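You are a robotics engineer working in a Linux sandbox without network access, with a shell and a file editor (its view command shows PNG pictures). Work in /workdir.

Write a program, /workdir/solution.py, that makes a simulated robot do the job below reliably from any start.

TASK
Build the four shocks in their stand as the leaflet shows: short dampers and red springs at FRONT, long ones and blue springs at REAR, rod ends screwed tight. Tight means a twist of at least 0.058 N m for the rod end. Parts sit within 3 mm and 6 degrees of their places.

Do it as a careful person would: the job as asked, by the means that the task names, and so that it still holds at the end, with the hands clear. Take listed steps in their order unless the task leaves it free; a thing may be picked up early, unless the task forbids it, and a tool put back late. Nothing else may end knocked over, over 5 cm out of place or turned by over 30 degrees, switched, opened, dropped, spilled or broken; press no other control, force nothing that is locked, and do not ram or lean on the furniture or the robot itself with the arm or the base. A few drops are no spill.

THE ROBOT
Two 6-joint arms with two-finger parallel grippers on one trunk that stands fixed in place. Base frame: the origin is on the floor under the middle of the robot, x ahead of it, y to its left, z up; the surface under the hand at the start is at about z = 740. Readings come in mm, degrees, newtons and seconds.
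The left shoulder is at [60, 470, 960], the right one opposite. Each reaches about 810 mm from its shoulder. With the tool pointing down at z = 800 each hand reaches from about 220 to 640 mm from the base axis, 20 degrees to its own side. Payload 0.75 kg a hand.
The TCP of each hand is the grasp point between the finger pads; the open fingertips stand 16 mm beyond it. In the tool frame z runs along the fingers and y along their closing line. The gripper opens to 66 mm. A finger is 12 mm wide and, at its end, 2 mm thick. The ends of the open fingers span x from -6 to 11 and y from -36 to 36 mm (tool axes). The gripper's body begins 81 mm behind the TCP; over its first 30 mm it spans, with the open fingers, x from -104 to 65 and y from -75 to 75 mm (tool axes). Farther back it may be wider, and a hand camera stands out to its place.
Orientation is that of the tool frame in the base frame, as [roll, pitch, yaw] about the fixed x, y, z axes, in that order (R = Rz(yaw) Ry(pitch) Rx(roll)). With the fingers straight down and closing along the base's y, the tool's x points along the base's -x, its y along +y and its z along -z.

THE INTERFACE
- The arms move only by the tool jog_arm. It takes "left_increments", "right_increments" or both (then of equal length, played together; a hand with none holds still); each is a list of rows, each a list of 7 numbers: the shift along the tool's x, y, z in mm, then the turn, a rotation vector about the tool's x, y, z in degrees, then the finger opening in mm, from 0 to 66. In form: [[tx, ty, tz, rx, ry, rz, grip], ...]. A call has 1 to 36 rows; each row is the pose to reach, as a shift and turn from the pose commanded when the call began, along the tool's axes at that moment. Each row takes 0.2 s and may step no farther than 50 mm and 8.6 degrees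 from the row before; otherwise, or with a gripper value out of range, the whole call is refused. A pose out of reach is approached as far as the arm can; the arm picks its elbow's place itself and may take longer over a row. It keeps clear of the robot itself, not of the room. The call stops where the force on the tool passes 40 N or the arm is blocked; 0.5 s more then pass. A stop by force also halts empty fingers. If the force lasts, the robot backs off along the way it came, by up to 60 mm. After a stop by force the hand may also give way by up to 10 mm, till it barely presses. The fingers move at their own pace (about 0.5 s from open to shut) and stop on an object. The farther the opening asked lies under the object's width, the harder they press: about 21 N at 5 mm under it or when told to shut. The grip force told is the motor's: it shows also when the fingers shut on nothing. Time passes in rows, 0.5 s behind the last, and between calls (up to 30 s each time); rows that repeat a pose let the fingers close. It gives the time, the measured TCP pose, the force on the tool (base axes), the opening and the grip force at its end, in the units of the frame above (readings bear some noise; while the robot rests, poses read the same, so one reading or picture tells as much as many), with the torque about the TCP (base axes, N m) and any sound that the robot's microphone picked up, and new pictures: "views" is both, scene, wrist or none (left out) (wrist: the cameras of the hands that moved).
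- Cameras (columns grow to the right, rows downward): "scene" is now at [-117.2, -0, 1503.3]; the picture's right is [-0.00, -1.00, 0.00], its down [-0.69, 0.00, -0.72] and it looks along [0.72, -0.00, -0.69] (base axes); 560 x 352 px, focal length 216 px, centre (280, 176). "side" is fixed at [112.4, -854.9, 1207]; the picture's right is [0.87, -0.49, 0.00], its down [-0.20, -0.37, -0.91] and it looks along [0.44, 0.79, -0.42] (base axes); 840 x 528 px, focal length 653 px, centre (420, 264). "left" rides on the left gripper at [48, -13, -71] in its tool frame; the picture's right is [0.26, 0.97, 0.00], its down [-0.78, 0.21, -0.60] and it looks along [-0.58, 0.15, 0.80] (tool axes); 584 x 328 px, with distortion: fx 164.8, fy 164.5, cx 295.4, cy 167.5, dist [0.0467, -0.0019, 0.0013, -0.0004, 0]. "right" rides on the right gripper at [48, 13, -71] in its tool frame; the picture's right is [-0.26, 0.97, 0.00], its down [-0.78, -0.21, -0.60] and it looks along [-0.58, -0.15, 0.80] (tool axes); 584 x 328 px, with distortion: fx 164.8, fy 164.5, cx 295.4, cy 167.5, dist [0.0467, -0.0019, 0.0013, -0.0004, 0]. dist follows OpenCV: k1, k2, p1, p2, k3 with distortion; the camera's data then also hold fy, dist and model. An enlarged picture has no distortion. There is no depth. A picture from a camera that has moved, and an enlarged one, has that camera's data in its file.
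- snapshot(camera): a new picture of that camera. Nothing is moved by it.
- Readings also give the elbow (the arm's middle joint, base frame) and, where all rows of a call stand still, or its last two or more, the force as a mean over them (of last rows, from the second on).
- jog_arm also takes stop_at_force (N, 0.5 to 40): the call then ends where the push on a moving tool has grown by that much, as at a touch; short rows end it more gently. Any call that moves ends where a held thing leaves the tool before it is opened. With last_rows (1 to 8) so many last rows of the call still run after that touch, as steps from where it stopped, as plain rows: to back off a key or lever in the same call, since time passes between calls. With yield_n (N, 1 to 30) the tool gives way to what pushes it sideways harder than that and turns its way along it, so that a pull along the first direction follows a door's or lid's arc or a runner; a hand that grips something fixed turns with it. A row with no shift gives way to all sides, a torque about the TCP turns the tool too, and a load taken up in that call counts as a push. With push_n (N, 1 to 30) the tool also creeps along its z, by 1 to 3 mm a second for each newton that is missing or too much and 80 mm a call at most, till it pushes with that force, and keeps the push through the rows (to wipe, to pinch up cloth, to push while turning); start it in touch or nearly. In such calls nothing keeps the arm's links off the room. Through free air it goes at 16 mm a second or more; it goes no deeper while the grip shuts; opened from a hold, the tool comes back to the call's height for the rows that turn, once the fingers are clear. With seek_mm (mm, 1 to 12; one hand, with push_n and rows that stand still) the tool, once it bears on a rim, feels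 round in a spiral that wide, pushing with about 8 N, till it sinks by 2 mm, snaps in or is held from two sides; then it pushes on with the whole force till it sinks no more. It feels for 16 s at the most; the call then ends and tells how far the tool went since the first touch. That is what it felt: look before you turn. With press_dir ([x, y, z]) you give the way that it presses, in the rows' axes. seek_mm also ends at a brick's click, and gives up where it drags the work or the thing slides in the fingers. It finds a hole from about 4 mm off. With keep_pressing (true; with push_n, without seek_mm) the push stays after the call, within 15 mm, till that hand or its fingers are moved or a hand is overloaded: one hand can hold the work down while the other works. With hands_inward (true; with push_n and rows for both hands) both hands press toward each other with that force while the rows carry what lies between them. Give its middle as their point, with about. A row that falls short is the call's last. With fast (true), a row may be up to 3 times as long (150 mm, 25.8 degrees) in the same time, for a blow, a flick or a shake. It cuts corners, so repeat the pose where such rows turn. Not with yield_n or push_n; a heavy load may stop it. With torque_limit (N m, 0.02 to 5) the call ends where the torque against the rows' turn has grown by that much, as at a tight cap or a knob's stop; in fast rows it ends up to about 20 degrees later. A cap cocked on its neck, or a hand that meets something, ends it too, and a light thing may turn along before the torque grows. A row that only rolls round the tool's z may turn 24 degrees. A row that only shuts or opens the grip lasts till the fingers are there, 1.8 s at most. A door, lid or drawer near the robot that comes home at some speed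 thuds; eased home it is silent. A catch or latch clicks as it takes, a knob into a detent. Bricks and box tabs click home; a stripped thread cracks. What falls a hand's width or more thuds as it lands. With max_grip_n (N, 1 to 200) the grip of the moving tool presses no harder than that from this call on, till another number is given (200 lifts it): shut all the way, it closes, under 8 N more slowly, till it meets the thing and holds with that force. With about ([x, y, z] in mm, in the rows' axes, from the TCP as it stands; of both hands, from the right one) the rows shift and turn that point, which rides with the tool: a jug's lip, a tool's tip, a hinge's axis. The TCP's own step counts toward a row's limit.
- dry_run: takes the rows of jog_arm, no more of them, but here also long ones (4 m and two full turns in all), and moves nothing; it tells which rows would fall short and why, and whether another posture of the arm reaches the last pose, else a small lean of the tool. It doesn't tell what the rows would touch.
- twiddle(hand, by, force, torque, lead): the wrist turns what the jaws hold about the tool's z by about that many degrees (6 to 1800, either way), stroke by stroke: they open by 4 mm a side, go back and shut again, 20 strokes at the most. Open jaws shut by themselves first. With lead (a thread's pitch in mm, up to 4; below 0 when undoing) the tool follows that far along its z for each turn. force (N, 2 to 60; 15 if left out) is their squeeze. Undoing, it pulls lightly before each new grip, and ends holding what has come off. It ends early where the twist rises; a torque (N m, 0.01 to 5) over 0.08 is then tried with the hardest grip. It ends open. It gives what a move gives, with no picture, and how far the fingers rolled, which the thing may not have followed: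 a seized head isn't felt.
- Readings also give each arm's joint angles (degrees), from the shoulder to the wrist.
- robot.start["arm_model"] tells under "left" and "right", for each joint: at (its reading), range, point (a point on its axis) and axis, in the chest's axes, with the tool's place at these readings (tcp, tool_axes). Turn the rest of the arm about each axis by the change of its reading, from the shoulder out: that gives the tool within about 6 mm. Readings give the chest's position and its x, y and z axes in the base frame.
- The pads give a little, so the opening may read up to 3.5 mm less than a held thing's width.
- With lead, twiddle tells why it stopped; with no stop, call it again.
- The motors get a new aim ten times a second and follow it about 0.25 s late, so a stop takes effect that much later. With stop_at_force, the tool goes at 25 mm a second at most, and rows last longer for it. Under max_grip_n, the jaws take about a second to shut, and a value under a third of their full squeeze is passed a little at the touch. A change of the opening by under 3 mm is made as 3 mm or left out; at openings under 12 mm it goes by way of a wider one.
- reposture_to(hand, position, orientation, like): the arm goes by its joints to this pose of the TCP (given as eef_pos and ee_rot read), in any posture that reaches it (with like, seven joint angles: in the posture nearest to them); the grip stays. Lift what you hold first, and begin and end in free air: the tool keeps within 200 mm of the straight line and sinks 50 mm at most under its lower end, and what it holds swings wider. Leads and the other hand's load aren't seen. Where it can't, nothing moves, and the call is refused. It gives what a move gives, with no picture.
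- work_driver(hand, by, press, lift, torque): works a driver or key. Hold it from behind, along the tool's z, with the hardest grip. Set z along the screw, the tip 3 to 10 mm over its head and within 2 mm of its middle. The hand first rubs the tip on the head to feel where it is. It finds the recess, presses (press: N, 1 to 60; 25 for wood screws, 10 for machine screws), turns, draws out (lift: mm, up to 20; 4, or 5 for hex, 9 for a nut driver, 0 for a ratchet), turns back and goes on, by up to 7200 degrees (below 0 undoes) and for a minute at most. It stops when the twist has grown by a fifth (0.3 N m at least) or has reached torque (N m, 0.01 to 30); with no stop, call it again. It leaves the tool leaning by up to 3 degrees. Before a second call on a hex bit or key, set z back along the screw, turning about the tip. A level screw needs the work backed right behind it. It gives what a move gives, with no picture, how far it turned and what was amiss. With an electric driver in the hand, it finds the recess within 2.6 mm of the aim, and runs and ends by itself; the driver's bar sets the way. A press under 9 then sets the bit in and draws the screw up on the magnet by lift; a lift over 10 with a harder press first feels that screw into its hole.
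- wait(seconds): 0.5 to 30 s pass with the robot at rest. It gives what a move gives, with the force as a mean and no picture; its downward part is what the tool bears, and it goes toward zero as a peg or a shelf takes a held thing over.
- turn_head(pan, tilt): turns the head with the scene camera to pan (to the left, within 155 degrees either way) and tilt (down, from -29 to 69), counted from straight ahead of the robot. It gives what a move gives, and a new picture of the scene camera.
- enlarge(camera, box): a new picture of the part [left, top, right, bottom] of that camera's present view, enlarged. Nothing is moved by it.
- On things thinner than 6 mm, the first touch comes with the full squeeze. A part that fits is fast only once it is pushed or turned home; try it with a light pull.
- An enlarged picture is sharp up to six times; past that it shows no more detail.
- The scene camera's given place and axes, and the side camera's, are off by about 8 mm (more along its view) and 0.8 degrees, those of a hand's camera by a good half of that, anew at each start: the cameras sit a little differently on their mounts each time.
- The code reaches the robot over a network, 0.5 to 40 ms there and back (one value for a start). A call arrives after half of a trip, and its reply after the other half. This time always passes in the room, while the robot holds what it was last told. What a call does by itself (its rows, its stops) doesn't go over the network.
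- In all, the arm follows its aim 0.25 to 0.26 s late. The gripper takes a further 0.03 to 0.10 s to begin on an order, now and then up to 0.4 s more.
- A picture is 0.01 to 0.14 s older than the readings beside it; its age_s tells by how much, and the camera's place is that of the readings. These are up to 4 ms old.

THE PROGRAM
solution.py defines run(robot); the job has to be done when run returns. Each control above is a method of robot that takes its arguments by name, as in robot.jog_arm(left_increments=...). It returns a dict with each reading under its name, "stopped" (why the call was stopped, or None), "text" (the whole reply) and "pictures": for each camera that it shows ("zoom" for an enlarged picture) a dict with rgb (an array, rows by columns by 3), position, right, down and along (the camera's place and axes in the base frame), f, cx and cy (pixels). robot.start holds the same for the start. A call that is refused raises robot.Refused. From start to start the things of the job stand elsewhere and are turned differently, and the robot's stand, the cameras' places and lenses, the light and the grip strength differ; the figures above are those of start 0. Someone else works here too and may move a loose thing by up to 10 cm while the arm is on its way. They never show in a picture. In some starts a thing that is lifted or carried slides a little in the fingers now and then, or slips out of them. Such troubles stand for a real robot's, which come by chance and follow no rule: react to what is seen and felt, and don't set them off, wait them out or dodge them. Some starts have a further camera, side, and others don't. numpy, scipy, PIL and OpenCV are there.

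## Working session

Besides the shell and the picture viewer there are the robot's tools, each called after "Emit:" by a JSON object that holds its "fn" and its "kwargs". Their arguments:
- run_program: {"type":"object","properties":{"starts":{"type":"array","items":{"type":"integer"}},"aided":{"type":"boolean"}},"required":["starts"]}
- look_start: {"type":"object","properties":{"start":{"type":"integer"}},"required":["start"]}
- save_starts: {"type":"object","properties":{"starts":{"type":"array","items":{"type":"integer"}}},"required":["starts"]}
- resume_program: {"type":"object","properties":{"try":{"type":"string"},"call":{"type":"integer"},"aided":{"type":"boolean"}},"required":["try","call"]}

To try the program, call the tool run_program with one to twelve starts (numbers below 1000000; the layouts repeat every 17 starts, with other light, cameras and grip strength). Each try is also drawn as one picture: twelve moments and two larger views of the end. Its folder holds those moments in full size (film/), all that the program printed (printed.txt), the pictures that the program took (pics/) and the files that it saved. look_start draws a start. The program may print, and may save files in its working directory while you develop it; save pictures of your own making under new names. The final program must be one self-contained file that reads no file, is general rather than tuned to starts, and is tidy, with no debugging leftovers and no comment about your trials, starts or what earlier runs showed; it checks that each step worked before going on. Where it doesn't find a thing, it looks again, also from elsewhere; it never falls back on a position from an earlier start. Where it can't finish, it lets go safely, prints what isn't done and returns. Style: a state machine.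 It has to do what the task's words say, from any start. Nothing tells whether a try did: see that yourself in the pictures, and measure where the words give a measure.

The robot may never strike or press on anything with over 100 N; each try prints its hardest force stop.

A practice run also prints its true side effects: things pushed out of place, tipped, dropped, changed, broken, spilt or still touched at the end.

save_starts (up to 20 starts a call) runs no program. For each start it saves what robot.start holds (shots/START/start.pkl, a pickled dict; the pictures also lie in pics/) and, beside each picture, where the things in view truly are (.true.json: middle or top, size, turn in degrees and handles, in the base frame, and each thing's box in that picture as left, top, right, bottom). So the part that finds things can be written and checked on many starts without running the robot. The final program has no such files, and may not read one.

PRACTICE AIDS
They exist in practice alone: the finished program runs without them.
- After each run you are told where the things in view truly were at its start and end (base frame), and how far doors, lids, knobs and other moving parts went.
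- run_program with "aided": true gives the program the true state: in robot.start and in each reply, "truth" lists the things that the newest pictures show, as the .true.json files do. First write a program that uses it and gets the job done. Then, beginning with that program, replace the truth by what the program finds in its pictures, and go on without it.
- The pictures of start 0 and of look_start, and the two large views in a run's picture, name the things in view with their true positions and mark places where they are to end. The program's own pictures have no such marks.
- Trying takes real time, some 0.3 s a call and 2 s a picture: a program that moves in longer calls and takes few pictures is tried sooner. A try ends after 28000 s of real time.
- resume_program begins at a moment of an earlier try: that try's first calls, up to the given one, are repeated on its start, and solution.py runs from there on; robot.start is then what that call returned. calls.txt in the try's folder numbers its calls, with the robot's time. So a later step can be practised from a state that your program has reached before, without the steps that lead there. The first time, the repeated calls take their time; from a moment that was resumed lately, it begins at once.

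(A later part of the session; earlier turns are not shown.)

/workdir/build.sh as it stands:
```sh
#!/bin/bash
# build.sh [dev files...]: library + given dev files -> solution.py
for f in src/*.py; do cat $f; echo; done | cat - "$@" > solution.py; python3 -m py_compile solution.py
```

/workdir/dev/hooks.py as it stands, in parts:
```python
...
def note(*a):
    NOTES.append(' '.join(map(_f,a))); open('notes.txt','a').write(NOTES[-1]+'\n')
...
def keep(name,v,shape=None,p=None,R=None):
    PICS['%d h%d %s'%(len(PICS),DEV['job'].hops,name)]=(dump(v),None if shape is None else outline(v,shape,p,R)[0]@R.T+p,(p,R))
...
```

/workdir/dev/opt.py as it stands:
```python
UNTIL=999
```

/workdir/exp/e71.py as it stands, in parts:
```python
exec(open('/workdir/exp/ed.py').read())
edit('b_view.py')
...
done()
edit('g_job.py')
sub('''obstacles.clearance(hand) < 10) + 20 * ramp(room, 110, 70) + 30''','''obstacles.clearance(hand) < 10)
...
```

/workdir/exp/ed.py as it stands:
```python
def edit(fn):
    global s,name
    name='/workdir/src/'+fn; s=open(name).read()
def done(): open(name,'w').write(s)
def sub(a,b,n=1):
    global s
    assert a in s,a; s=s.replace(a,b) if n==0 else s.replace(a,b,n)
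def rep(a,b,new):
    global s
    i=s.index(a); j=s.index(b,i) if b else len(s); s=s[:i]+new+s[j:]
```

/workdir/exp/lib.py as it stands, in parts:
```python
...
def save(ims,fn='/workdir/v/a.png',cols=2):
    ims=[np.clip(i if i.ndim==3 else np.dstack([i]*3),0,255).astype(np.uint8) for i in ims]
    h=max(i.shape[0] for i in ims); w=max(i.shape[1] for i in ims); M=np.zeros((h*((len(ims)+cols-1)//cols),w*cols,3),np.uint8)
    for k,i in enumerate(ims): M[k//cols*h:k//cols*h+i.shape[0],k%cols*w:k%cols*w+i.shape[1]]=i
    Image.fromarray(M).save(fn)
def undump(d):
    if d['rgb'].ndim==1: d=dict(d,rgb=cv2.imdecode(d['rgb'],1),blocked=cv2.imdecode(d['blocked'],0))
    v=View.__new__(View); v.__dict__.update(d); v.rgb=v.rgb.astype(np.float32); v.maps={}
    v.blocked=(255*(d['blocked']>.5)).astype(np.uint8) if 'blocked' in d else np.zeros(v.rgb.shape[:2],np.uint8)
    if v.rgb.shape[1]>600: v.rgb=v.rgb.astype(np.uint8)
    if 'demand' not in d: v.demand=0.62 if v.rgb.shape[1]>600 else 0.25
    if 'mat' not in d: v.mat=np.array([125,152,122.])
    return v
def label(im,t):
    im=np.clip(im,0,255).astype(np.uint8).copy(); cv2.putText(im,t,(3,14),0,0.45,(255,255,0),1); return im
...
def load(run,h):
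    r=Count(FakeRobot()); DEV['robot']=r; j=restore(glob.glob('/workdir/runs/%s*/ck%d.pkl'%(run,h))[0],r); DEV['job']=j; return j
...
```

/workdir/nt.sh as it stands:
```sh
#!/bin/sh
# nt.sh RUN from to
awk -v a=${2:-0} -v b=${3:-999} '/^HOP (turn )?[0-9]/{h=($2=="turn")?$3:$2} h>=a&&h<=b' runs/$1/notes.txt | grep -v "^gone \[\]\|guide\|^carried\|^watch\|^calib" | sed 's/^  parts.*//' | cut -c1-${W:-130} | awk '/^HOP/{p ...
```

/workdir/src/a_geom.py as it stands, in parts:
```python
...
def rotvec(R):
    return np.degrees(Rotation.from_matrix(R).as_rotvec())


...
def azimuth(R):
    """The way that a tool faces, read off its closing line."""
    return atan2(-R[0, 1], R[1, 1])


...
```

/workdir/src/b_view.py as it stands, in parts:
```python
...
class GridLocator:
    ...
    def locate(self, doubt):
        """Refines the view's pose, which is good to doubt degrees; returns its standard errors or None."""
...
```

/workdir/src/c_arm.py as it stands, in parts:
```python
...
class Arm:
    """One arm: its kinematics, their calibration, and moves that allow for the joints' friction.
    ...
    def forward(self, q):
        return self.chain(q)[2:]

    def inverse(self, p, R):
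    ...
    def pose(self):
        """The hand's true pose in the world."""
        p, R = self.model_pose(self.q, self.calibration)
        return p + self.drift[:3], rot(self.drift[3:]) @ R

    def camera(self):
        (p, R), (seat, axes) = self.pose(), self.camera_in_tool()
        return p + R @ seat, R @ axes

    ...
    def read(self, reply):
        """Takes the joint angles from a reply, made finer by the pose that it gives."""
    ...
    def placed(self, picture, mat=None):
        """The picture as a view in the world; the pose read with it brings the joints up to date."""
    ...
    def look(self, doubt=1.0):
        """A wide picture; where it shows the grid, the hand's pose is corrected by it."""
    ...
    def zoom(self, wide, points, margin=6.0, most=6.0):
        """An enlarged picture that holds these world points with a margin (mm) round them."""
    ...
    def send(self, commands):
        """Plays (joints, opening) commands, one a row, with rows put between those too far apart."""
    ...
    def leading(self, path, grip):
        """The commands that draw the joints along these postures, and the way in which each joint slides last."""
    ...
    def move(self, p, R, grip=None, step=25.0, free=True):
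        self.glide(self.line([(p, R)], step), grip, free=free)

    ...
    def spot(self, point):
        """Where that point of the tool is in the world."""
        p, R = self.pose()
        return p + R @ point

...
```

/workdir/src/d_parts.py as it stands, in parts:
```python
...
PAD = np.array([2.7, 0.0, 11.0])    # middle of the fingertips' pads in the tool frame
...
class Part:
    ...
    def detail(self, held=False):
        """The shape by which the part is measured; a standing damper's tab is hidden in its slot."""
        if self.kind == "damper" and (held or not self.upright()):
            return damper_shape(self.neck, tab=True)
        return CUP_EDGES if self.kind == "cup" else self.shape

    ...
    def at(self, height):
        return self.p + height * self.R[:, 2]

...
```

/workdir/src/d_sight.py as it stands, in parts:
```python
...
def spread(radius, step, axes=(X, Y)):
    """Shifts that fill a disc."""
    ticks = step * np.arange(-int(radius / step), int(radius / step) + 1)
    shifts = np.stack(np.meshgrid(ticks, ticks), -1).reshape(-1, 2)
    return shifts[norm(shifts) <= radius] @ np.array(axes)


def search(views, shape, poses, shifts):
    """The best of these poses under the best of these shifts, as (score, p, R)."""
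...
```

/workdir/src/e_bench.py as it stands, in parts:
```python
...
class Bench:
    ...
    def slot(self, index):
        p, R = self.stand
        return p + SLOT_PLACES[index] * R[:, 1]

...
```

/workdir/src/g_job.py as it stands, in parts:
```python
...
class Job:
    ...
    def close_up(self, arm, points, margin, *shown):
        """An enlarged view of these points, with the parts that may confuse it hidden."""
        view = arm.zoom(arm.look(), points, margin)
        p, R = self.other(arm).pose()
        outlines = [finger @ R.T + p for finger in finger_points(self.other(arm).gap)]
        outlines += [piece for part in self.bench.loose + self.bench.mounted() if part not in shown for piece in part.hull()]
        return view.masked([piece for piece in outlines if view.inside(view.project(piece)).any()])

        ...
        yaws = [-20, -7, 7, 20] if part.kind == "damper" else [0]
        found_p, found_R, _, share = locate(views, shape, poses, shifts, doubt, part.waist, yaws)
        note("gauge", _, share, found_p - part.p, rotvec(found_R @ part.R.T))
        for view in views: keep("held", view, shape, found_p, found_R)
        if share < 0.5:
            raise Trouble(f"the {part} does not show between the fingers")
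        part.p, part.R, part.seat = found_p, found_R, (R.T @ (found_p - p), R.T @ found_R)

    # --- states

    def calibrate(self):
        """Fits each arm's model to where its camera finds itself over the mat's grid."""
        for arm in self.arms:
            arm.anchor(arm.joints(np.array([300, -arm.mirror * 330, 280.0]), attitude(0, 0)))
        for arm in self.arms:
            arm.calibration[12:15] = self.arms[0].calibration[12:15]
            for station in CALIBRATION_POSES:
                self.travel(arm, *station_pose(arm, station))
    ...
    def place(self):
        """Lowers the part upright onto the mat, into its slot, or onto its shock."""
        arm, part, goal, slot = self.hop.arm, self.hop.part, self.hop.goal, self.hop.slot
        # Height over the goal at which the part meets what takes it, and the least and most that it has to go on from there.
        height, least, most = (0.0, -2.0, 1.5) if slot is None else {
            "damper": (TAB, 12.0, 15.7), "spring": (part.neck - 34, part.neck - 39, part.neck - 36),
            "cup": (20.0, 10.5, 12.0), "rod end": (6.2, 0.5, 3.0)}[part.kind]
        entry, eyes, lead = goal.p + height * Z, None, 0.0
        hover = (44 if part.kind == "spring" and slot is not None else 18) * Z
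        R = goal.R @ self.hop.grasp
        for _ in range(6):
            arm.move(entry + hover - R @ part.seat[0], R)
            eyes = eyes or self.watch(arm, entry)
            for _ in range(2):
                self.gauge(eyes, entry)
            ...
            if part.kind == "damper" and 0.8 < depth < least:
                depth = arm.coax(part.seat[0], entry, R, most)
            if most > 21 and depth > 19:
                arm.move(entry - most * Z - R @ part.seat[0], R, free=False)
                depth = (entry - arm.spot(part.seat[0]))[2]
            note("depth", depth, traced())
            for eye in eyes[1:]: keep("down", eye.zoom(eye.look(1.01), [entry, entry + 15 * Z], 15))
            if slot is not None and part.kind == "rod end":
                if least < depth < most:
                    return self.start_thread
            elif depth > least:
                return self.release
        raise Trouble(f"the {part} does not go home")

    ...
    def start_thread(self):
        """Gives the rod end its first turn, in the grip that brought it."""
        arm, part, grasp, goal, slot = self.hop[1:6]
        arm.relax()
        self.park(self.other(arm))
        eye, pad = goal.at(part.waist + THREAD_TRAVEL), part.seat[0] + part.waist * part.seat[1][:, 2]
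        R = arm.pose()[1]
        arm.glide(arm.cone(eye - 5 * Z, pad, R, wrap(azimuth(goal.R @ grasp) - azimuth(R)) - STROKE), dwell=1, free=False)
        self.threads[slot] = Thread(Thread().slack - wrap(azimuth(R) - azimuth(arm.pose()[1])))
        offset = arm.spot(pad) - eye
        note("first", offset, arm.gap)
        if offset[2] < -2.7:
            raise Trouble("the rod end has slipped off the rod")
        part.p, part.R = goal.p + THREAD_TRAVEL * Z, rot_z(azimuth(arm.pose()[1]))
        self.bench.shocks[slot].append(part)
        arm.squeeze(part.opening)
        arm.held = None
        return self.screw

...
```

View /workdir/v/a.png

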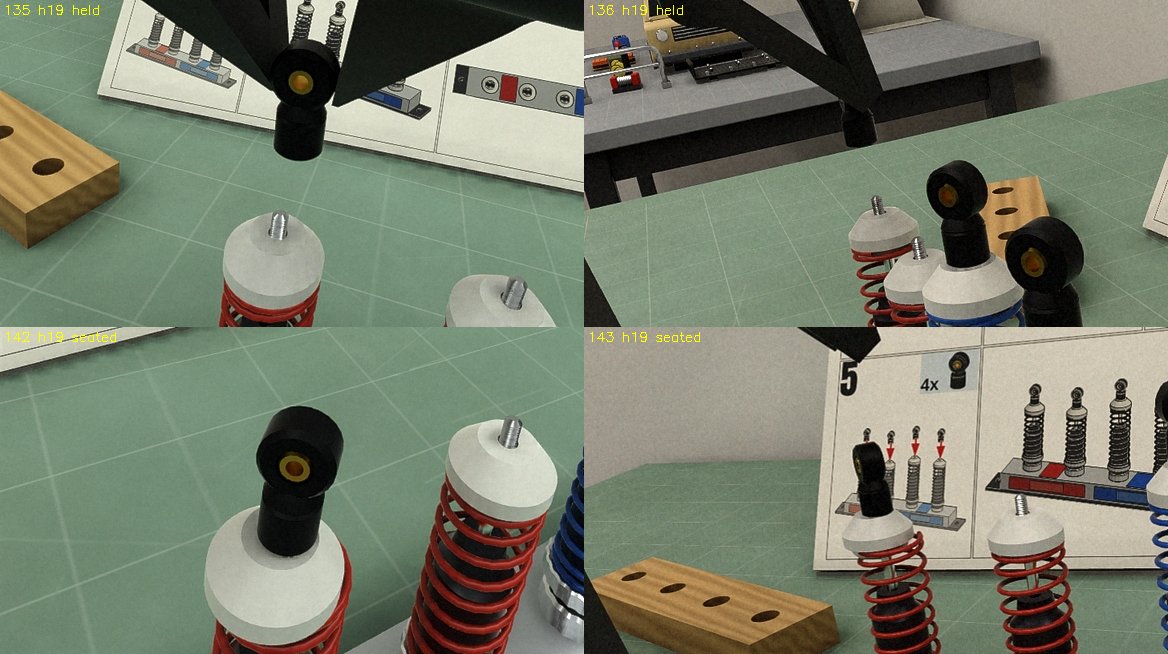

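```bash
cd /workdir; cat > exp/d2.py <<'EOF'
import glob,re,collections,numpy as np
v=[]
for path in sorted(glob.glob('/workdir/runs/0[4-9]*_start*/notes.txt')):
    for hop in open(path).read().split('HOP ')[1:]:
        L=hop.split('\n'); c=[float(l.split()[2]) for l in L if l.startswith('cupoff')]
        if not c: continue
        v.append(c[0])
        if c[0]>0.95: print(path.split('/')[3],L[0][:44],c,[l[:44] for l in L if l.startswith(('first','TROUBLE','seated'))][:3])
print(len(v),np.histogram(v,[0,.25,.5,.75,1,1.25,1.5,2,3,9])[0])
EOF
python3 exp/d2.py | cut -c1-200; grep -a -A14 "^HOP 19" runs/071_start130/notes.txt | grep "^   " | sed 's/ | /\n/g' | cut -c1-150 | awk '{printf "%s; ",$0}' | cut -c1-1700
```

```text
061_start96 21 e(355,279) L -120/35>0/35#0 c3 @1733 [1.4] ['first (-0.0,-1.2,-0.5) 12.5', 'seated 0.95 0.89 (0.1,-0.9,0.3) 1.3']
064_start116 21 e(355,-139) L -60/35>0/35#1 c2 @1732 [0.96] ['first (1.0,-0.3,0.5) 12.4', 'seated 0.98 0.84 (-0.1,-0.5,-0.4) 0.59']
071_start130 19 e(419,-70) L -60/35>0/35#0 c2 @1550 [1.3] ['first (-0.0,-2.6,-0.8) 12.6', 'seated 0.97 0.92 (-0.5,-1.0,0.4) 0.93']
154 [28 77 45  2  0  2  0  0  0]
```

```bash
cd /workdir; for r in 071_start130:19 061_start96:21; do grep -a -A20 "^HOP ${r#*:} " runs/${r%:*}/notes.txt | grep "^   " | head -1| sed 's/ | /\n/g' | sed 's/\[\([-0-9]*\)[^]]*\]/\1/g' | cut -c1-110 | awk '{printf "%s; ",$0}' | cut -c1-1500; echo; done; python3 - <<'EOF'
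exec(open('/workdir/exp/lib.py').read())
ims=[]
for run,h in(('061_start96',21),):
    P=pickle.load(open('/workdir/runs/%s/log.pkl'%run,'rb'))[0]
    ims+=[label(np.clip(undump(P[k][0]).rgb,0,255).astype(np.uint8)[::-1,::-1],k) for k in P if k.split()[1]=='h%d'%h and k.split()[-1] in('seated','down')]
P=pickle.load(open('/workdir/runs/071_start130/log.pkl','rb'))[0]
ims+=[label(np.clip(undump(P[k][0]).rgb,0,255).astype(np.uint8)[::-1,::-1],k) for k in P if k.split()[1]=='h19' and k.split()[-1] in('down',)]
save(ims,cols=2)
EOF
```

```text
   2>-90 e1.1 g7.5/7.2 t1; 2>-90 e1.1 g12.6/12.6 t2; 2>-90 e1.6 g7.2/6.9 t2; 2>-90 e0.8 g12.9/12.6 t0; 2>-90 e1.0 g7.5/7.5 t0; 2>-90 e1.1 g12.6/12.6 t2; 2>-90 e1.2 g7.2/7.2 t7; 2>-90 e1.7 g12.6/12.6 t2; 2>-90 e1.4 g7.2/7.2 t0; 2>-90 e2.0 g12.6/12.6 t2; 2>-90 e1.2 g7.2/7.2 t-1; 2>-90 e0.7 g12.6/12.6 t1; 2>-90 e1.6 g7.2/7.2 t-2; 2>-90 e1.5 g12.6/12.6 t4; 2>-90 e1.3 g7.2/7.2 t0; 2>-90 e1.4 g12.6/12.6 t-7,-3,-4,-2,-6,-5,-3,-1,0,-3,2,0,4,6; 2>-90 e1.7 g7.2/6.9 t-4,-7,-6,-6,-2,-6,-1,-2,-3,-1,5,2,1,3; 2>-90 e0.9 g12.6/12.6 t0,-3,-3,0,-1,-2,1,0,-5,0,1,0,1,3; 2>-90 e0.4 g7.2/7.2 t-8,-10,-5,-5,-9,-6,-2,-3,-7,-4,-1,0,1,-1; 2>-90 e0.8 g12.6/12.6 t-2,1,-4,0,0,0,2,-3,2,-2,7,7,6,2; 2>-90 e0.4 g7.2/7.2 t-5,-2,-4,-2,-8,-5,-7,-6,-5,-3,-2,-1,-1,0; 2>-90 e0.9 g12.6/12.6 t4,-1,-2,-2,1,-3,-1,2,-2,-1,2,4,2,6; 2>-90 e0.9 g7.2/6.9 t-4,-9,-2,-2,-7,-1,-2,-4,-2,2,0,2,7,10; 2>-57 e0.7 g12.6/12.9 t1,-1,7,3,1,4,7,9,13 MET; 

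   2>-90 e1.3 g7.0/7.0 t1; 2>-90 e1.8 g12.5/12.5 t8; 2>-90 e1.6 g6.9/6.8 t2; 2>-90 e1.6 g12.5/12.5 t7; 2>-90 e1.7 g6.9/6.9 t4; 2>-90 e1.1 g12.5/12.5 t-2; 2>-90 e0.8 g7.2/7.0 t2; 2>-90 e0.6 g12.7/12.5 t-2; 2>-90 e1.5 g6.9/6.8 t1; 2>-90 e1.3 g12.5/12.4 t8; 2>-90 e0.9 g7.0/7.0 t0; 2>-90 e1.4 g12.7/12.5 t-2; 2>-89 e0.5 g7.0/7.0 t1; 3>-90 e1.1 g12.7/12.5 t3; 2>-90 e0.9 g7.0/6.9 t1; 2>-90 e1.1 g12.7/12.5 t-2; 2>-89 e0.2 g7.2/7.0 t-1; 3>-90 e1.7 g12.5/12.5 t-5,3,-2,-1,-1,1,5,-1,6,4,6,4,5,10; 2>-90 e0.6 g7.8/7.7 t-4,-8,2,-4,-2,-5,-5,-5,-2,-4,-5,-5,-3,-1; 2>-90 e1.0 g12.5/12.5 t-11,-6,-2,-2,-4,-4,-5,-3,-2,-3,2,-3,-3,5; 2>-90 e1.1 g7.6/7.5 t-5,-5,-3,-5,-2,-3,0,-1,-7,-6,-3,-6,0,-2; 2>-90 e0.6 g12.5/12.5 t-3,-1,-2,0,-4,-3,-5,-5,2,-1,-4,1,-4,3; 2>-90 e0.7 g7.7/7.6 t-6,-2,-7,-7,-6,-1,-4,-4,-4,-3,-8,-6,-2,-1; 2>-50 e0.8 g12.5/12.5 t-3,-2,2,-2,5,4,5,10 MET5; -41>-56 e1.0 g12.5/12.5 t-2,7,2,8 MET6; 
```

View /workdir/v/a.png

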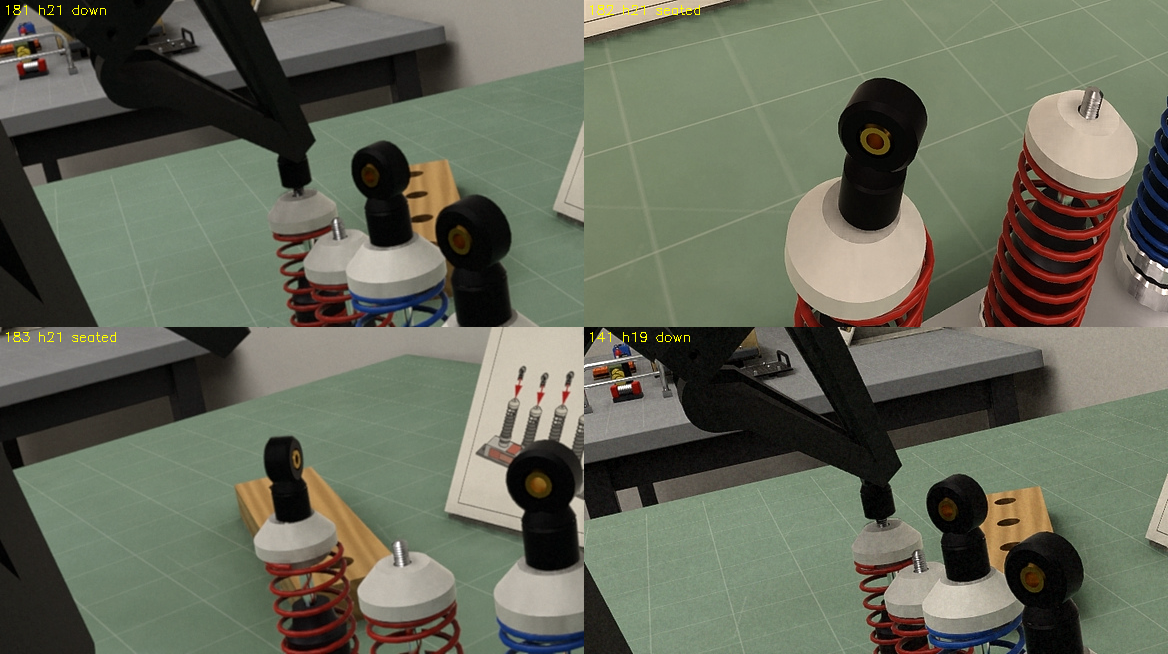

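```bash
cd /workdir; cat > exp/d3.py <<'EOF'
exec(open('/workdir/exp/lib.py').read())
import re,collections
G=collections.defaultdict(list)
for path in sorted(glob.glob('/workdir/runs/0[4-9]*_start*/notes.txt')):
    run=path.split('/')[3]
    if not os.path.exists(path[:-9]+'ck1.pkl') or 'cupoff' not in open(path).read(): continue
    B=load(run,1).bench
    for hop in open(path).read().split('HOP ')[1:]:
        L=hop.split('\n'); c=[float(l.split()[2]) for l in L if l.startswith('cupoff')]
        m=re.search(r' ([LR]) .*>(\S+)#(\d)',L[0])
        if not c or not m: continue
        s=int(m.group(3)); f=[l.split()[1] for l in L if l.startswith('first')]
        G[(m.group(1),int(round(B.slot(s)[1]/2)*2),'short' if s<2 else 'long',m.group(2))].append('%.1f'%c[0])
for k in sorted(G): print(*k,' '.join(G[k]),end=' | ')
EOF
python3 exp/d3.py; grep -a -l "jammed" runs/*/printed.txt
```

```text
L -22 short 0/40 0.4 | L 22 long 0/30 0.5 | L 22 long 0/35 0.4 0.7 0.1 0.5 0.3 0.4 0.5 0.6 | L 28 short -7/35 0.6 | L 28 short 0/30 0.6 | L 28 short 0/35 0.5 0.3 1.0 0.2 0.4 0.5 0.2 | L 28 short 0/45 0.2 0.6 0.6 | L 28 short 8/35 0.2 0.5 | L 34 short 0/30 0.4 0.1 0.4 0.3 | L 34 short 0/35 0.5 1.4 1.3 | L 72 long 0/25 0.2 0.3 | L 78 short -23/30 0.3 | L 78 short 0/20 0.2 | L 78 short 0/25 0.1 0.6 0.5 0.4 0.2 0.3 0.4 0.5 | L 78 short 8/25 0.2 0.5 0.3 0.6 0.3 | L 84 short 0/20 0.4 | L 84 short 0/25 0.2 0.4 0.2 0.4 0.6 | L 84 short 0/30 0.6 | L 84 short 8/25 0.3 0.5 0.5 0.1 | L 84 short 8/35 0.2 0.5 0.5 | L 128 short 8/20 0.5 | L 128 short 8/25 0.4 | L 134 short 0/25 0.5 0.1 | L 134 short 8/20 0.2 0.3 0.4 0.3 0.5 | L 134 short 8/25 0.5 0.4 0.1 0.0 0.3 0.4 0.6 0.2 | L 184 short 8/20 0.2 0.3 | R -134 long 83/15 0.6 0.4 | R -134 long 83/20 0.3 0.1 0.5 0.3 0.6 | R -84 long 83/20 0.5 0.6 0.4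 | R -84 long 83/25 0.4 0.5 0.5 0.5 | R -84 long 83/30 0.4 0.5 0.2 | R -84 long 90/20 0.5 0.6 | R -84 long 90/25 0.1 0.5 | R -78 long 83/25 0.4 0.4 0.4 0.5 0.4 | R -78 long 90/20 0.4 | R -78 long 90/25 0.3 | R -34 long 83/35 0.4 0.2 | R -34 long 90/30 0.5 0.7 0.6 0.7 0.5 0.4 | R -34 long 90/35 0.2 0.6 0.3 0.5 0.3 0.6 0.5 0.5 | R -28 long 83/35 0.3 0.5 | R -28 long 90/25 0.2 0.5 0.7 | R -28 long 90/30 0.4 0.7 | R -28 long 90/35 0.5 0.7 0.3 0.4 | R -28 long 90/40 0.6 0.1 | R -22 short 90/25 0.3 0.9 0.5 0.7 0.3 0.3 | R 16 long 90/40 0.1 0.7 | R 22 long 90/45 0.2 0.1 0.4 0.6 0.5 0.5 | 
```

```bash
cd /workdir; cat > exp/e72.py <<'EOF'
exec(open('/workdir/exp/ed.py').read())
edit('g_job.py')
sub('''"rod end": (6.2, 0.5, 3.0)}''','''"rod end": (6.2, 0.5, 4.5)}''')
sub('''                if least < depth < most:
                    return self.start_thread''','''                if least < depth < most or self.hooked():
                    return self.start_thread''')
sub('''        if offset[2] < -2.7:
''','''        if offset[2] < -2.7 and not self.hooked():
''')
sub('''    # --- states
''','''    def hooked(self):
        """Whether the held rod end has taken to its thread: lifted a little, it then brings the shock along."""
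        arm, shock = self.hop.arm, self.bench.shocks[self.hop.slot]
        cup, (p, R) = shock[-1], arm.pose()
        arm.move(p + 9 * Z, R, step=3.0, free=False)
        view = self.close_up(arm, [cup.p, cup.at(cup.height + 9)], 16, *shock)
        shifts = np.concatenate([spread(3, 1.0) + z * Z for z in range(-1, 11)])
        seen, _, _, share = locate([view], cup.detail(), [(cup.p, cup.R)], shifts, [2, 2, 3, 3, 3, 0.1], cup.middle)
        note("hooked", share, seen - cup.p, arm.pose()[0] - p)
        keep("hooked", view, cup.detail(), seen, cup.R)
        arm.move(p, R, step=3.0, free=False)
        return share > 0.4 and seen[2] > cup.p[2] + 2.5

    # --- states
''')
done()
EOF
python3 exp/e72.py
cat > dev/t70.py <<'EOF'
_stroked=stroked
def stroked(A,start,now,error,gap,stopped):
    j=DEV['job']; part,goal=j.hop.part,j.hop.goal
    note('  st',A.spot(PAD)-part.at(part.waist),np.array(A.reply[A.side+'_contact_force']))
    keep('st',A.zoom(A.placed(A.robot.snapshot(camera=A.side)['pictures'][A.side]),[goal.p-30*Z,goal.p+10*Z],10))
    _stroked(A,start,now,error,gap,stopped)
EOF
printf "UNTIL=19\nRESUME='/workdir/runs/071_start130/ck19.pkl'\n" > dev/opt.py; ./build.sh dev/hooks.py dev/opt.py dev/t70.py
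```

```text
(no output)
```

Emit:
{"fn": "resume_program", "kwargs": {"try": "071_start130", "call": 1550}}

```text
start 130: the program ran to its end; ended at 2351 s after 380 calls; force stops 0; side effects: none; picture: runs/072_start130/film.png
truly, at the start (base frame, mm): short damper middle [614.0, 229.0, 801.0], turned -116.0 degrees; red spring middle [397.0, 123.0, 769.0], turned -67.0 degrees; spring cup middle [607.0, -5.0, 747.0], turned 79.0 degrees; short damper middle [642.0, 321.0, 801.0], turned -109.0 degrees; red spring middle [456.0, 287.0, 769.0], turned -18.0 degrees; spring cup middle [552.0, -263.0, 747.0], turned 71.0 degrees; long damper middle [628.0, 275.0, 809.0], turned -102.0 degrees; blue spring middle [362.0, 68.0, 777.0], turned 1.0 degrees; spring cup middle [581.0, -151.0, 747.0], turned -105.0 degrees; long damper middle [599.0, 183.0, 809.0], turned -95.0 degrees; blue spring middle [432.0, 200.0, 777.0], turned 113.0 degrees; spring cup middle [355.0, -157.0, 747.0], turned -175.0 degrees; rod end middle [561.0, -217.0, 745.0], turned 158.0 degrees; rod end middle [459.0, -273.0, 766.0], turned -81.0 degrees; rod end middle [467.0, -314.0, 766.0], turned -71.0 degrees; rod end middle [475.0, -355.0, 766.0], turned -61.0 degrees
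truly, at the end (base frame, mm): short damper middle [505.0, -22.0, 805.0], turned -90.0 degrees; red spring middle [504.0, 35.0, 814.0], turned 35.0 degrees; spring cup middle [505.0, 34.0, 846.0], turned 65.0 degrees; short damper middle [505.0, 34.0, 805.0], turned -90.0 degrees; red spring middle [505.0, -22.0, 814.0], turned 122.0 degrees; spring cup middle [505.0, -134.0, 862.0], turned 78.0 degrees; long damper middle [505.0, -78.0, 813.0], turned -94.0 degrees; blue spring middle [504.0, -78.0, 822.0], turned -38.0 degrees; spring cup middle [505.0, -22.0, 846.0], turned 180.0 degrees; long damper middle [505.0, -134.0, 813.0], turned -94.0 degrees; blue spring middle [505.0, -134.0, 822.0], turned 60.0 degrees; spring cup middle [505.0, -78.0, 862.0], turned 107.0 degrees; rod end middle [561.0, -217.0, 745.0], turned 158.0 degrees; rod end middle [505.0, -134.0, 881.0], turned -55.0 degrees; rod end middle [505.0, 34.0, 865.0], turned 47.0 degrees; rod end middle [505.0, -78.0, 881.0], turned -54.0 degrees
Not done: shock 2 from the front lacks its rod end.
hops 19 calls 1930 300 s cpu 10 mem 151 [] [] []
```

```bash
cd /workdir; W=70 ./nt.sh 072_start130 19 19 | cut -c1-1800; python3 - <<'EOF'
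exec(open('/workdir/exp/lib.py').read())
P=pickle.load(open('/workdir/runs/072_start130/log.pkl','rb'))[0]
save([label(cv2.resize(np.clip(undump(P[k][0]).rgb,0,255).astype(np.uint8)[::-1,::-1][:,150:434],None,fx=.65,fy=.65),k) for k in P if k.split()[-1]=='st'],cols=8)
EOF
```

```text
HOP 19 e(419,-70) L -60/35>0/35#0 c2 @1550; sight 1.0 1.0 (0,0.1,-0.3) (0,0,0.4); reach 0.81; grip 12.6; gauge 0.80 0.95 (-2.0,-2.2,-0.2) (-6.6,4.4,-8.6); gauge 0.78 0.90 (0.3,0.2,0) (1.3,-1.8,2.7); wide 0.20; depth 2.7 17:(0.6,-0.2,2.3)(0.3,0.9,-2.7); first (-0.2,-1.9,-1.1) 12.6;   st (0.3,-0.9,0.2) (-14.9,8.7,0.6);   st (0,-3.3,3.0) (-13.8,8.9,2.2);   st (0.6,-1.3,0.1) (-14.8,9.1,1.5);   st (-0.5,-3.1,0.9) (-14.4,8.0,1.8);   st (0.8,-1.8,1.7) (-14.7,9.8,3.1);   st (0,-3.4,2.1) (-14.3,8.9,2.8);   st (0.9,-2.3,1.7) (-14.3,9.7,2.4);   st (-0.6,-3.1,1.0) (-14.1,8.7,1.7);   st (0.4,-1.2,0.4) (-14.8,9.9,2.2);   st (0.8,-2.8,3.6) (-13.1,9.3,4.5);   st (1.1,-1.3,0.6) (-15.0,9.7,1.9);   st (-0.6,-3.3,0.6) (-13.6,8.4,1.6);   st (1.2,-1.9,1.2) (-14.2,9.8,3.1);   st (-0.3,-3.0,0.2) (-14.7,8.8,0.9);   st (0.9,-2.3,2.2) (-14.7,9.5,3.4);   st (-0.4,-3.1,0.7) (-15.1,9.1,2.4);   st (0.7,-2.2,1.9) (-11.1,6.5,3.5);   st (-0.8,-3.3,1.2) (-14.5,9.7,2.0);   st (0.5,-1.8,1.5) (-14.2,9.0,2.5);   st (0.2,-3.0,2.5) (-14.6,8.9,3.5);   st (1.0,-1.9,1.8) (-14.2,9.5,3.3);   st (0.6,-3.5,2.6) (-13.7,8.7,2.9);   st (0.7,-2.6,1.4) (-14.4,9.3,2.3);   st (1.1,-2.5,0.3) (-11.1,8.0,1.5); screwed 23 -4.4 -1 0 -3 0 0 0 -2 -2 -1 1 2 0 4 1 3 0 4 6 9 11 7 ;    2>-90 e0.4 g7.2/7.2 t1 | 2>-90 e1.7 g12.6/12.6 t4 | 2>-90 e1.1 g7.5; seated 0.99 0.87 (-0.6,-0.5,0.4) 0.31; cupoff 0.82 0.64; 
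```

View /workdir/v/a.png

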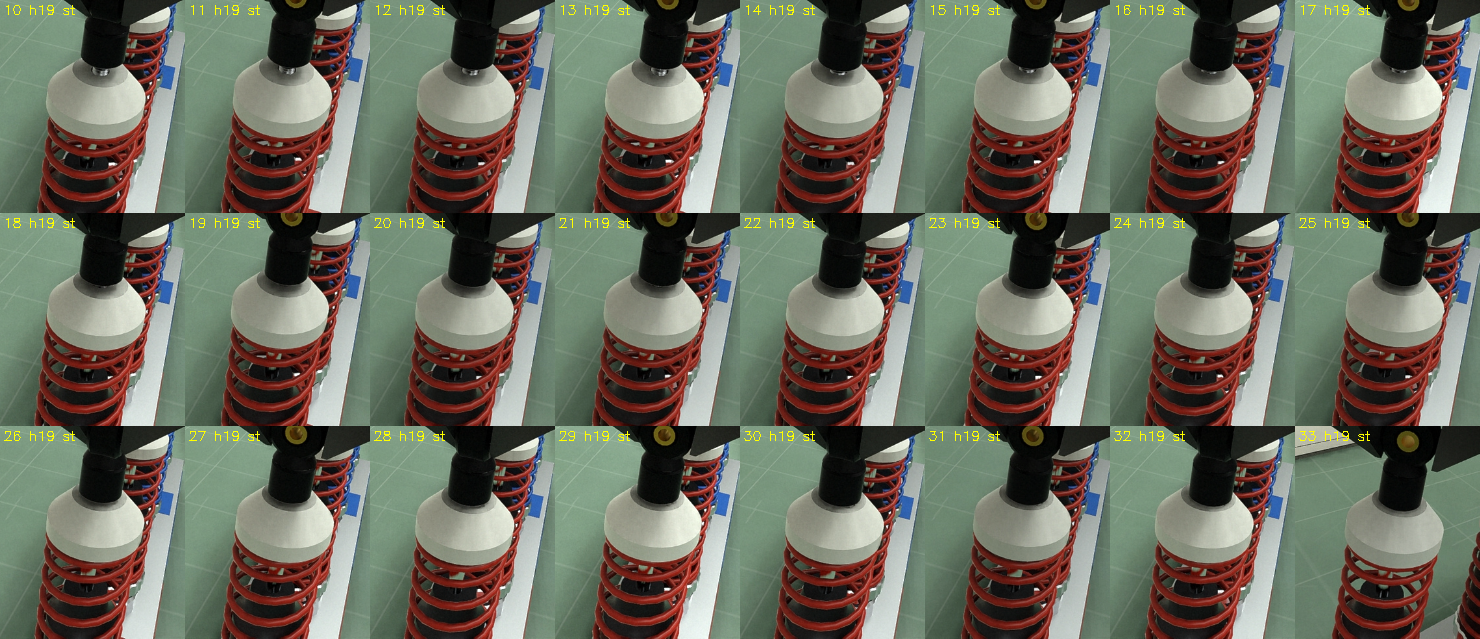

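```bash
cd /workdir; awk '$1>=1550 && $1<=1935 {d=$2-t; t=$2; printf "%s%s ", ($1%10==0?"["$1"]":""), ($4=="jog_arm"? sprintf("%.1f",d): substr($4,1,1))}' runs/071_start130/calls.txt; cat > solution.py <<'EOF'
def run(robot):
    robot.snapshot(camera="left")
EOF
```

```text
[1550]s 9.4 2.5 s e 1.8 1.5 1.5 1.5 1.5 [1560]1.1 0.9 2.7 3.6 0.9 1.9 6.0 s e s [1570]e 1.9 s e s e 1.6 0.9 0.7 0.7 [1580]0.7 0.7 0.7 0.7 0.8 0.7 0.6 0.7 0.8 0.7 [1590]0.7 0.7 0.7 0.7 0.7 s e 0.7 6.0 3.5 [1600]1.5 4.1 1.5 1.7 1.1 3.3 1.1 3.9 1.1 3.3 [1610]0.9 3.9 1.1 3.3 1.1 4.1 1.6 1.1 3.3 1.1 [1620]3.9 1.5 1.1 3.5 1.1 3.9 1.5 1.1 3.4 1.1 [1630]3.9 1.1 3.4 0.9 3.9 1.1 3.3 1.1 3.9 1.5 [1640]1.1 3.5 1.1 3.9 1.5 1.5 1.5 1.1 3.3 1.1 [1650]3.9 1.1 3.4 1.1 4.1 1.5 1.1 3.3 1.1 3.9 [1660]1.1 3.3 1.1 3.9 1.1 3.3 1.1 4.0 1.1 3.3 [1670]1.1 3.9 1.1 0.7 0.7 0.7 0.7 0.7 0.7 0.7 [1680]0.7 1.0 0.6 0.7 0.8 0.7 0.8 1.1 3.9 1.1 [1690]0.8 0.7 0.7 0.7 0.7 0.7 0.7 0.7 0.7 0.7 [1700]0.7 0.9 0.9 0.7 1.1 3.9 1.6 1.1 0.8 0.7 [1710]0.7 0.7 0.7 0.7 0.7 0.7 0.7 0.7 0.7 0.7 [1720]0.7 0.7 1.1 4.0 1.1 0.7 0.7 0.8 0.6 0.7 [1730]1.0 0.9 0.7 0.8 0.7 0.7 0.7 0.7 0.7 1.1 [1740]3.9 1.1 0.7 0.7 0.7 0.8 0.7 0.7 0.7 0.8 [1750]0.6 0.8 0.7 0.8 0.7 0.7 1.1 3.9 1.1 0.7 [1760]0.7 0.7 0.7 0.8 0.7 0.8 0.7 0.7 0.7 0.9 [1770]0.8 0.7 0.7 1.1 3.9 1.1 0.8 0.8 0.7 0.7 [1780]0.7 0.7 0.7 0.7 0.7 0.7 0.7 0.7 0.7 0.7 [1790]0.9 3.9 1.1 0.7 0.7 0.7 0.7 0.7 0.9 0.7 [1800]0.7 0.7 0.7 0.7 0.7 0.7 0.7 0.7 0.7 0.7 [1810]0.9 0.8 0.6 0.8 0.7 0.8 0.7 0.6 0.8 0.7 [1820]0.7 0.7 0.7 0.7 0.7 0.7 0.9 0.7 0.7 0.7 [1830]0.7 0.7 0.7 0.7 0.7 0.7 0.7 0.7 0.7 0.7 [1840]0.7 0.7 0.7 0.7 0.7 0.7 1.1 3.9 1.1 0.7 [1850]0.7 0.8 0.6 0.7 0.8 0.6 0.8 0.7 0.8 0.6 [1860]0.7 0.9 0.7 0.7 0.7 0.8 0.7 0.7 0.7 0.7 [1870]0.7 0.7 0.7 0.7 0.7 0.7 0.7 0.8 0.7 0.7 [1880]0.7 0.7 0.7 0.7 0.7 1.1 0.7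 1.7 2.1 4.5 [1890]w s e s e 4.5 5.1 s s 9.2 [1900]2.5 s e 1.9 1.5 1.6 1.5 1.5 1.1 0.9 [1910]2.7 3.4 0.9 2.5 0.9 1.5 0.9 0.7 0.7 0.7 [1920]0.7 0.7 0.7 0.7 0.7 0.7 0.7 0.7 0.7 0.7 [1930]0.7 1.2 2.7 5.1 s e 
```

Emit:
{"fn": "resume_program", "kwargs": {"try": "071_start130", "call": 1687}}

```text
start 130: the program ran to its end; ended at 2173 s after 1 calls; force stops 0; side effects: none; picture: runs/073_start130/film.png
truly, at the start (base frame, mm): short damper middle [614.0, 229.0, 801.0], turned -116.0 degrees; red spring middle [397.0, 123.0, 769.0], turned -67.0 degrees; spring cup middle [607.0, -5.0, 747.0], turned 79.0 degrees; short damper middle [642.0, 321.0, 801.0], turned -109.0 degrees; red spring middle [456.0, 287.0, 769.0], turned -18.0 degrees; spring cup middle [552.0, -263.0, 747.0], turned 71.0 degrees; long damper middle [628.0, 275.0, 809.0], turned -102.0 degrees; blue spring middle [362.0, 68.0, 777.0], turned 1.0 degrees; spring cup middle [581.0, -151.0, 747.0], turned -105.0 degrees; long damper middle [599.0, 183.0, 809.0], turned -95.0 degrees; blue spring middle [432.0, 200.0, 777.0], turned 113.0 degrees; spring cup middle [355.0, -157.0, 747.0], turned -175.0 degrees; rod end middle [561.0, -217.0, 745.0], turned 158.0 degrees; rod end middle [459.0, -273.0, 766.0], turned -81.0 degrees; rod end middle [467.0, -314.0, 766.0], turned -71.0 degrees; rod end middle [475.0, -355.0, 766.0], turned -61.0 degrees
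truly, at the end (base frame, mm): short damper middle [505.0, -22.0, 805.0], turned -90.0 degrees; red spring middle [505.0, 34.0, 814.0], turned 18.0 degrees; spring cup middle [505.0, 34.0, 846.0], turned 22.0 degrees; short damper middle [505.0, 34.0, 805.0], turned -93.0 degrees; red spring middle [505.0, -22.0, 814.0], turned 122.0 degrees; spring cup middle [505.0, -134.0, 862.0], turned 78.0 degrees; long damper middle [505.0, -78.0, 813.0], turned -94.0 degrees; blue spring middle [504.0, -78.0, 822.0], turned -38.0 degrees; spring cup middle [505.0, -22.0, 846.0], turned 180.0 degrees; long damper middle [505.0, -134.0, 813.0], turned -94.0 degrees; blue spring middle [505.0, -134.0, 822.0], turned 60.0 degrees; spring cup middle [505.0, -78.0, 862.0], turned 107.0 degrees; rod end middle [561.0, -217.0, 745.0], turned 158.0 degrees; rod end middle [505.0, -134.0, 881.0], turned -55.0 degrees; rod end middle [505.0, 34.0, 867.0], turned 0.0 degrees; rod end middle [505.0, -78.0, 881.0], turned -54.0 degrees
```

Emit:
{"fn": "resume_program", "kwargs": {"try": "071_start130", "call": 1846}}

```text
start 130: the program ran to its end; ended at 2316 s after 1 calls; force stops 0; side effects: none; picture: runs/074_start130/film.png
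truly, at the start (base frame, mm): short damper middle [614.0, 229.0, 801.0], turned -116.0 degrees; red spring middle [397.0, 123.0, 769.0], turned -67.0 degrees; spring cup middle [607.0, -5.0, 747.0], turned 79.0 degrees; short damper middle [642.0, 321.0, 801.0], turned -109.0 degrees; red spring middle [456.0, 287.0, 769.0], turned -18.0 degrees; spring cup middle [552.0, -263.0, 747.0], turned 71.0 degrees; long damper middle [628.0, 275.0, 809.0], turned -102.0 degrees; blue spring middle [362.0, 68.0, 777.0], turned 1.0 degrees; spring cup middle [581.0, -151.0, 747.0], turned -105.0 degrees; long damper middle [599.0, 183.0, 809.0], turned -95.0 degrees; blue spring middle [432.0, 200.0, 777.0], turned 113.0 degrees; spring cup middle [355.0, -157.0, 747.0], turned -175.0 degrees; rod end middle [561.0, -217.0, 745.0], turned 158.0 degrees; rod end middle [459.0, -273.0, 766.0], turned -81.0 degrees; rod end middle [467.0, -314.0, 766.0], turned -71.0 degrees; rod end middle [475.0, -355.0, 766.0], turned -61.0 degrees
truly, at the end (base frame, mm): short damper middle [505.0, -22.0, 805.0], turned -90.0 degrees; red spring middle [505.0, 35.0, 814.0], turned 55.0 degrees; spring cup middle [505.0, 35.0, 846.0], turned 55.0 degrees; short damper middle [505.0, 34.0, 805.0], turned -90.0 degrees; red spring middle [505.0, -22.0, 814.0], turned 122.0 degrees; spring cup middle [505.0, -134.0, 862.0], turned 78.0 degrees; long damper middle [505.0, -78.0, 813.0], turned -94.0 degrees; blue spring middle [504.0, -78.0, 822.0], turned -38.0 degrees; spring cup middle [505.0, -22.0, 846.0], turned 180.0 degrees; long damper middle [505.0, -134.0, 813.0], turned -94.0 degrees; blue spring middle [505.0, -134.0, 822.0], turned 60.0 degrees; spring cup middle [505.0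, -78.0, 862.0], turned 107.0 degrees; rod end middle [561.0, -217.0, 745.0], turned 158.0 degrees; rod end middle [505.0, -134.0, 881.0], turned -55.0 degrees; rod end middle [505.0, 35.0, 866.0], turned 92.0 degrees; rod end middle [505.0, -78.0, 881.0], turned -54.0 degrees
```

Emit:
{"fn": "resume_program", "kwargs": {"try": "071_start130", "call": 1884}}

```text
start 130: the program ran to its end; ended at 2347 s after 1 calls; force stops 0; side effects: rod end is still touched; picture: runs/075_start130/film.png
truly, at the start (base frame, mm): short damper middle [614.0, 229.0, 801.0], turned -116.0 degrees; red spring middle [397.0, 123.0, 769.0], turned -67.0 degrees; spring cup middle [607.0, -5.0, 747.0], turned 79.0 degrees; short damper middle [642.0, 321.0, 801.0], turned -109.0 degrees; red spring middle [456.0, 287.0, 769.0], turned -18.0 degrees; spring cup middle [552.0, -263.0, 747.0], turned 71.0 degrees; long damper middle [628.0, 275.0, 809.0], turned -102.0 degrees; blue spring middle [362.0, 68.0, 777.0], turned 1.0 degrees; spring cup middle [581.0, -151.0, 747.0], turned -105.0 degrees; long damper middle [599.0, 183.0, 809.0], turned -95.0 degrees; blue spring middle [432.0, 200.0, 777.0], turned 113.0 degrees; spring cup middle [355.0, -157.0, 747.0], turned -175.0 degrees; rod end middle [561.0, -217.0, 745.0], turned 158.0 degrees; rod end middle [459.0, -273.0, 766.0], turned -81.0 degrees; rod end middle [467.0, -314.0, 766.0], turned -71.0 degrees; rod end middle [475.0, -355.0, 766.0], turned -61.0 degrees
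truly, at the end (base frame, mm): short damper middle [505.0, -22.0, 805.0], turned -90.0 degrees; red spring middle [505.0, 32.0, 814.0], turned 49.0 degrees; spring cup middle [505.0, 30.0, 846.0], turned 48.0 degrees; short damper middle [505.0, 32.0, 806.0], turned -95.0 degrees; red spring middle [505.0, -22.0, 814.0], turned 122.0 degrees; spring cup middle [505.0, -134.0, 862.0], turned 78.0 degrees; long damper middle [505.0, -78.0, 813.0], turned -94.0 degrees; blue spring middle [504.0, -78.0, 822.0], turned -38.0 degrees; spring cup middle [505.0, -22.0, 846.0], turned 180.0 degrees; long damper middle [505.0, -134.0, 813.0], turned -94.0 degrees; blue spring middle [505.0, -134.0, 822.0], turned 60.0 degrees; spring cup middle [505.0, -78.0, 862.0], turned 107.0 degrees; rod end middle [561.0, -217.0, 745.0], turned 158.0 degrees; rod end middle [505.0, -134.0, 881.0], turned -55.0 degrees; rod end middle [506.0, 29.0, 866.0], turned 35.0 degrees; rod end middle [505.0, -78.0, 881.0], turned -54.0 degrees
```

```bash
cd /workdir; cat > dev/t71.py <<'EOF'
def _turn(self, path, rows):
    j=DEV['job']; part=j.hop.part; n=DEV['ns']=DEV.get('ns',-1)+1
    mode=(n//2)%4; rows=[1,1,1,3][mode] if n<16 else 1; gain=[0,.5,.8,.7][mode] if n<16 else 0.6
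    commands = self.leading(path, 0)[0]; bias=np.zeros(3); eye=part.at(part.waist); out=[]
    for k in range(0, len(commands), rows):
        piece=[self.forward(q) for q,_ in commands[k:k+rows]]
        self.send([(self.inverse(p+bias,R),0) for p,R in piece])
        offset=self.spot(PAD)-eye; out.append(offset)
        bias=np.clip(bias-gain*np.r_[offset[:2],max(offset[2],0)],-8,8)
        if k+rows>=len(commands) or DEV.get('x'):
            v=self.look(1.01); p,R=self.camera(); t=rotvec(v.R@R.T); true=v.p-p+np.cross(np.radians(t),self.spot(PAD)-p)
            note('S',n,rows,gain,'%.1f'%self.gap,'max',np.abs(out).max(0),'end',offset,'model err',true,'bias',bias)
            if n<2: note('   ',np.array(out)[:,0],np.array(out)[:,1],np.array(out)[:,2])
        yield azimuth(self.pose()[1])
Arm.turn=_turn
EOF
printf "UNTIL=19\nRESUME='/workdir/runs/071_start130/ck19.pkl'\n" > dev/opt.py; ./build.sh dev/hooks.py dev/opt.py dev/t71.py
```

```text
(no output)
```

Emit:
{"fn": "resume_program", "kwargs": {"try": "071_start130", "call": 1550}}

```text
start 130: the program ran to its end; ended at 2435 s after 514 calls; force stops 0; side effects: none; picture: runs/076_start130/film.png
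truly, at the start (base frame, mm): short damper middle [614.0, 229.0, 801.0], turned -116.0 degrees; red spring middle [397.0, 123.0, 769.0], turned -67.0 degrees; spring cup middle [607.0, -5.0, 747.0], turned 79.0 degrees; short damper middle [642.0, 321.0, 801.0], turned -109.0 degrees; red spring middle [456.0, 287.0, 769.0], turned -18.0 degrees; spring cup middle [552.0, -263.0, 747.0], turned 71.0 degrees; long damper middle [628.0, 275.0, 809.0], turned -102.0 degrees; blue spring middle [362.0, 68.0, 777.0], turned 1.0 degrees; spring cup middle [581.0, -151.0, 747.0], turned -105.0 degrees; long damper middle [599.0, 183.0, 809.0], turned -95.0 degrees; blue spring middle [432.0, 200.0, 777.0], turned 113.0 degrees; spring cup middle [355.0, -157.0, 747.0], turned -175.0 degrees; rod end middle [561.0, -217.0, 745.0], turned 158.0 degrees; rod end middle [459.0, -273.0, 766.0], turned -81.0 degrees; rod end middle [467.0, -314.0, 766.0], turned -71.0 degrees; rod end middle [475.0, -355.0, 766.0], turned -61.0 degrees
truly, at the end (base frame, mm): short damper middle [505.0, -22.0, 805.0], turned -90.0 degrees; red spring middle [505.0, 35.0, 814.0], turned -16.0 degrees; spring cup middle [505.0, 33.0, 846.0], turned 14.0 degrees; short damper middle [505.0, 34.0, 805.0], turned -90.0 degrees; red spring middle [505.0, -22.0, 814.0], turned 122.0 degrees; spring cup middle [505.0, -134.0, 862.0], turned 78.0 degrees; long damper middle [505.0, -78.0, 813.0], turned -94.0 degrees; blue spring middle [504.0, -78.0, 822.0], turned -38.0 degrees; spring cup middle [505.0, -22.0, 846.0], turned 180.0 degrees; long damper middle [505.0, -134.0, 813.0], turned -94.0 degrees; blue spring middle [505.0, -134.0, 822.0], turned 60.0 degrees; spring cup middle [505.0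, -78.0, 862.0], turned 107.0 degrees; rod end middle [561.0, -217.0, 745.0], turned 158.0 degrees; rod end middle [505.0, -134.0, 881.0], turned -55.0 degrees; rod end middle [505.0, 34.0, 865.0], turned 40.0 degrees; rod end middle [505.0, -78.0, 881.0], turned -54.0 degrees
Not done: shock 2 from the front lacks its rod end.
hops 19 calls 2064 266 s cpu 11 mem 150 [] [] []
```

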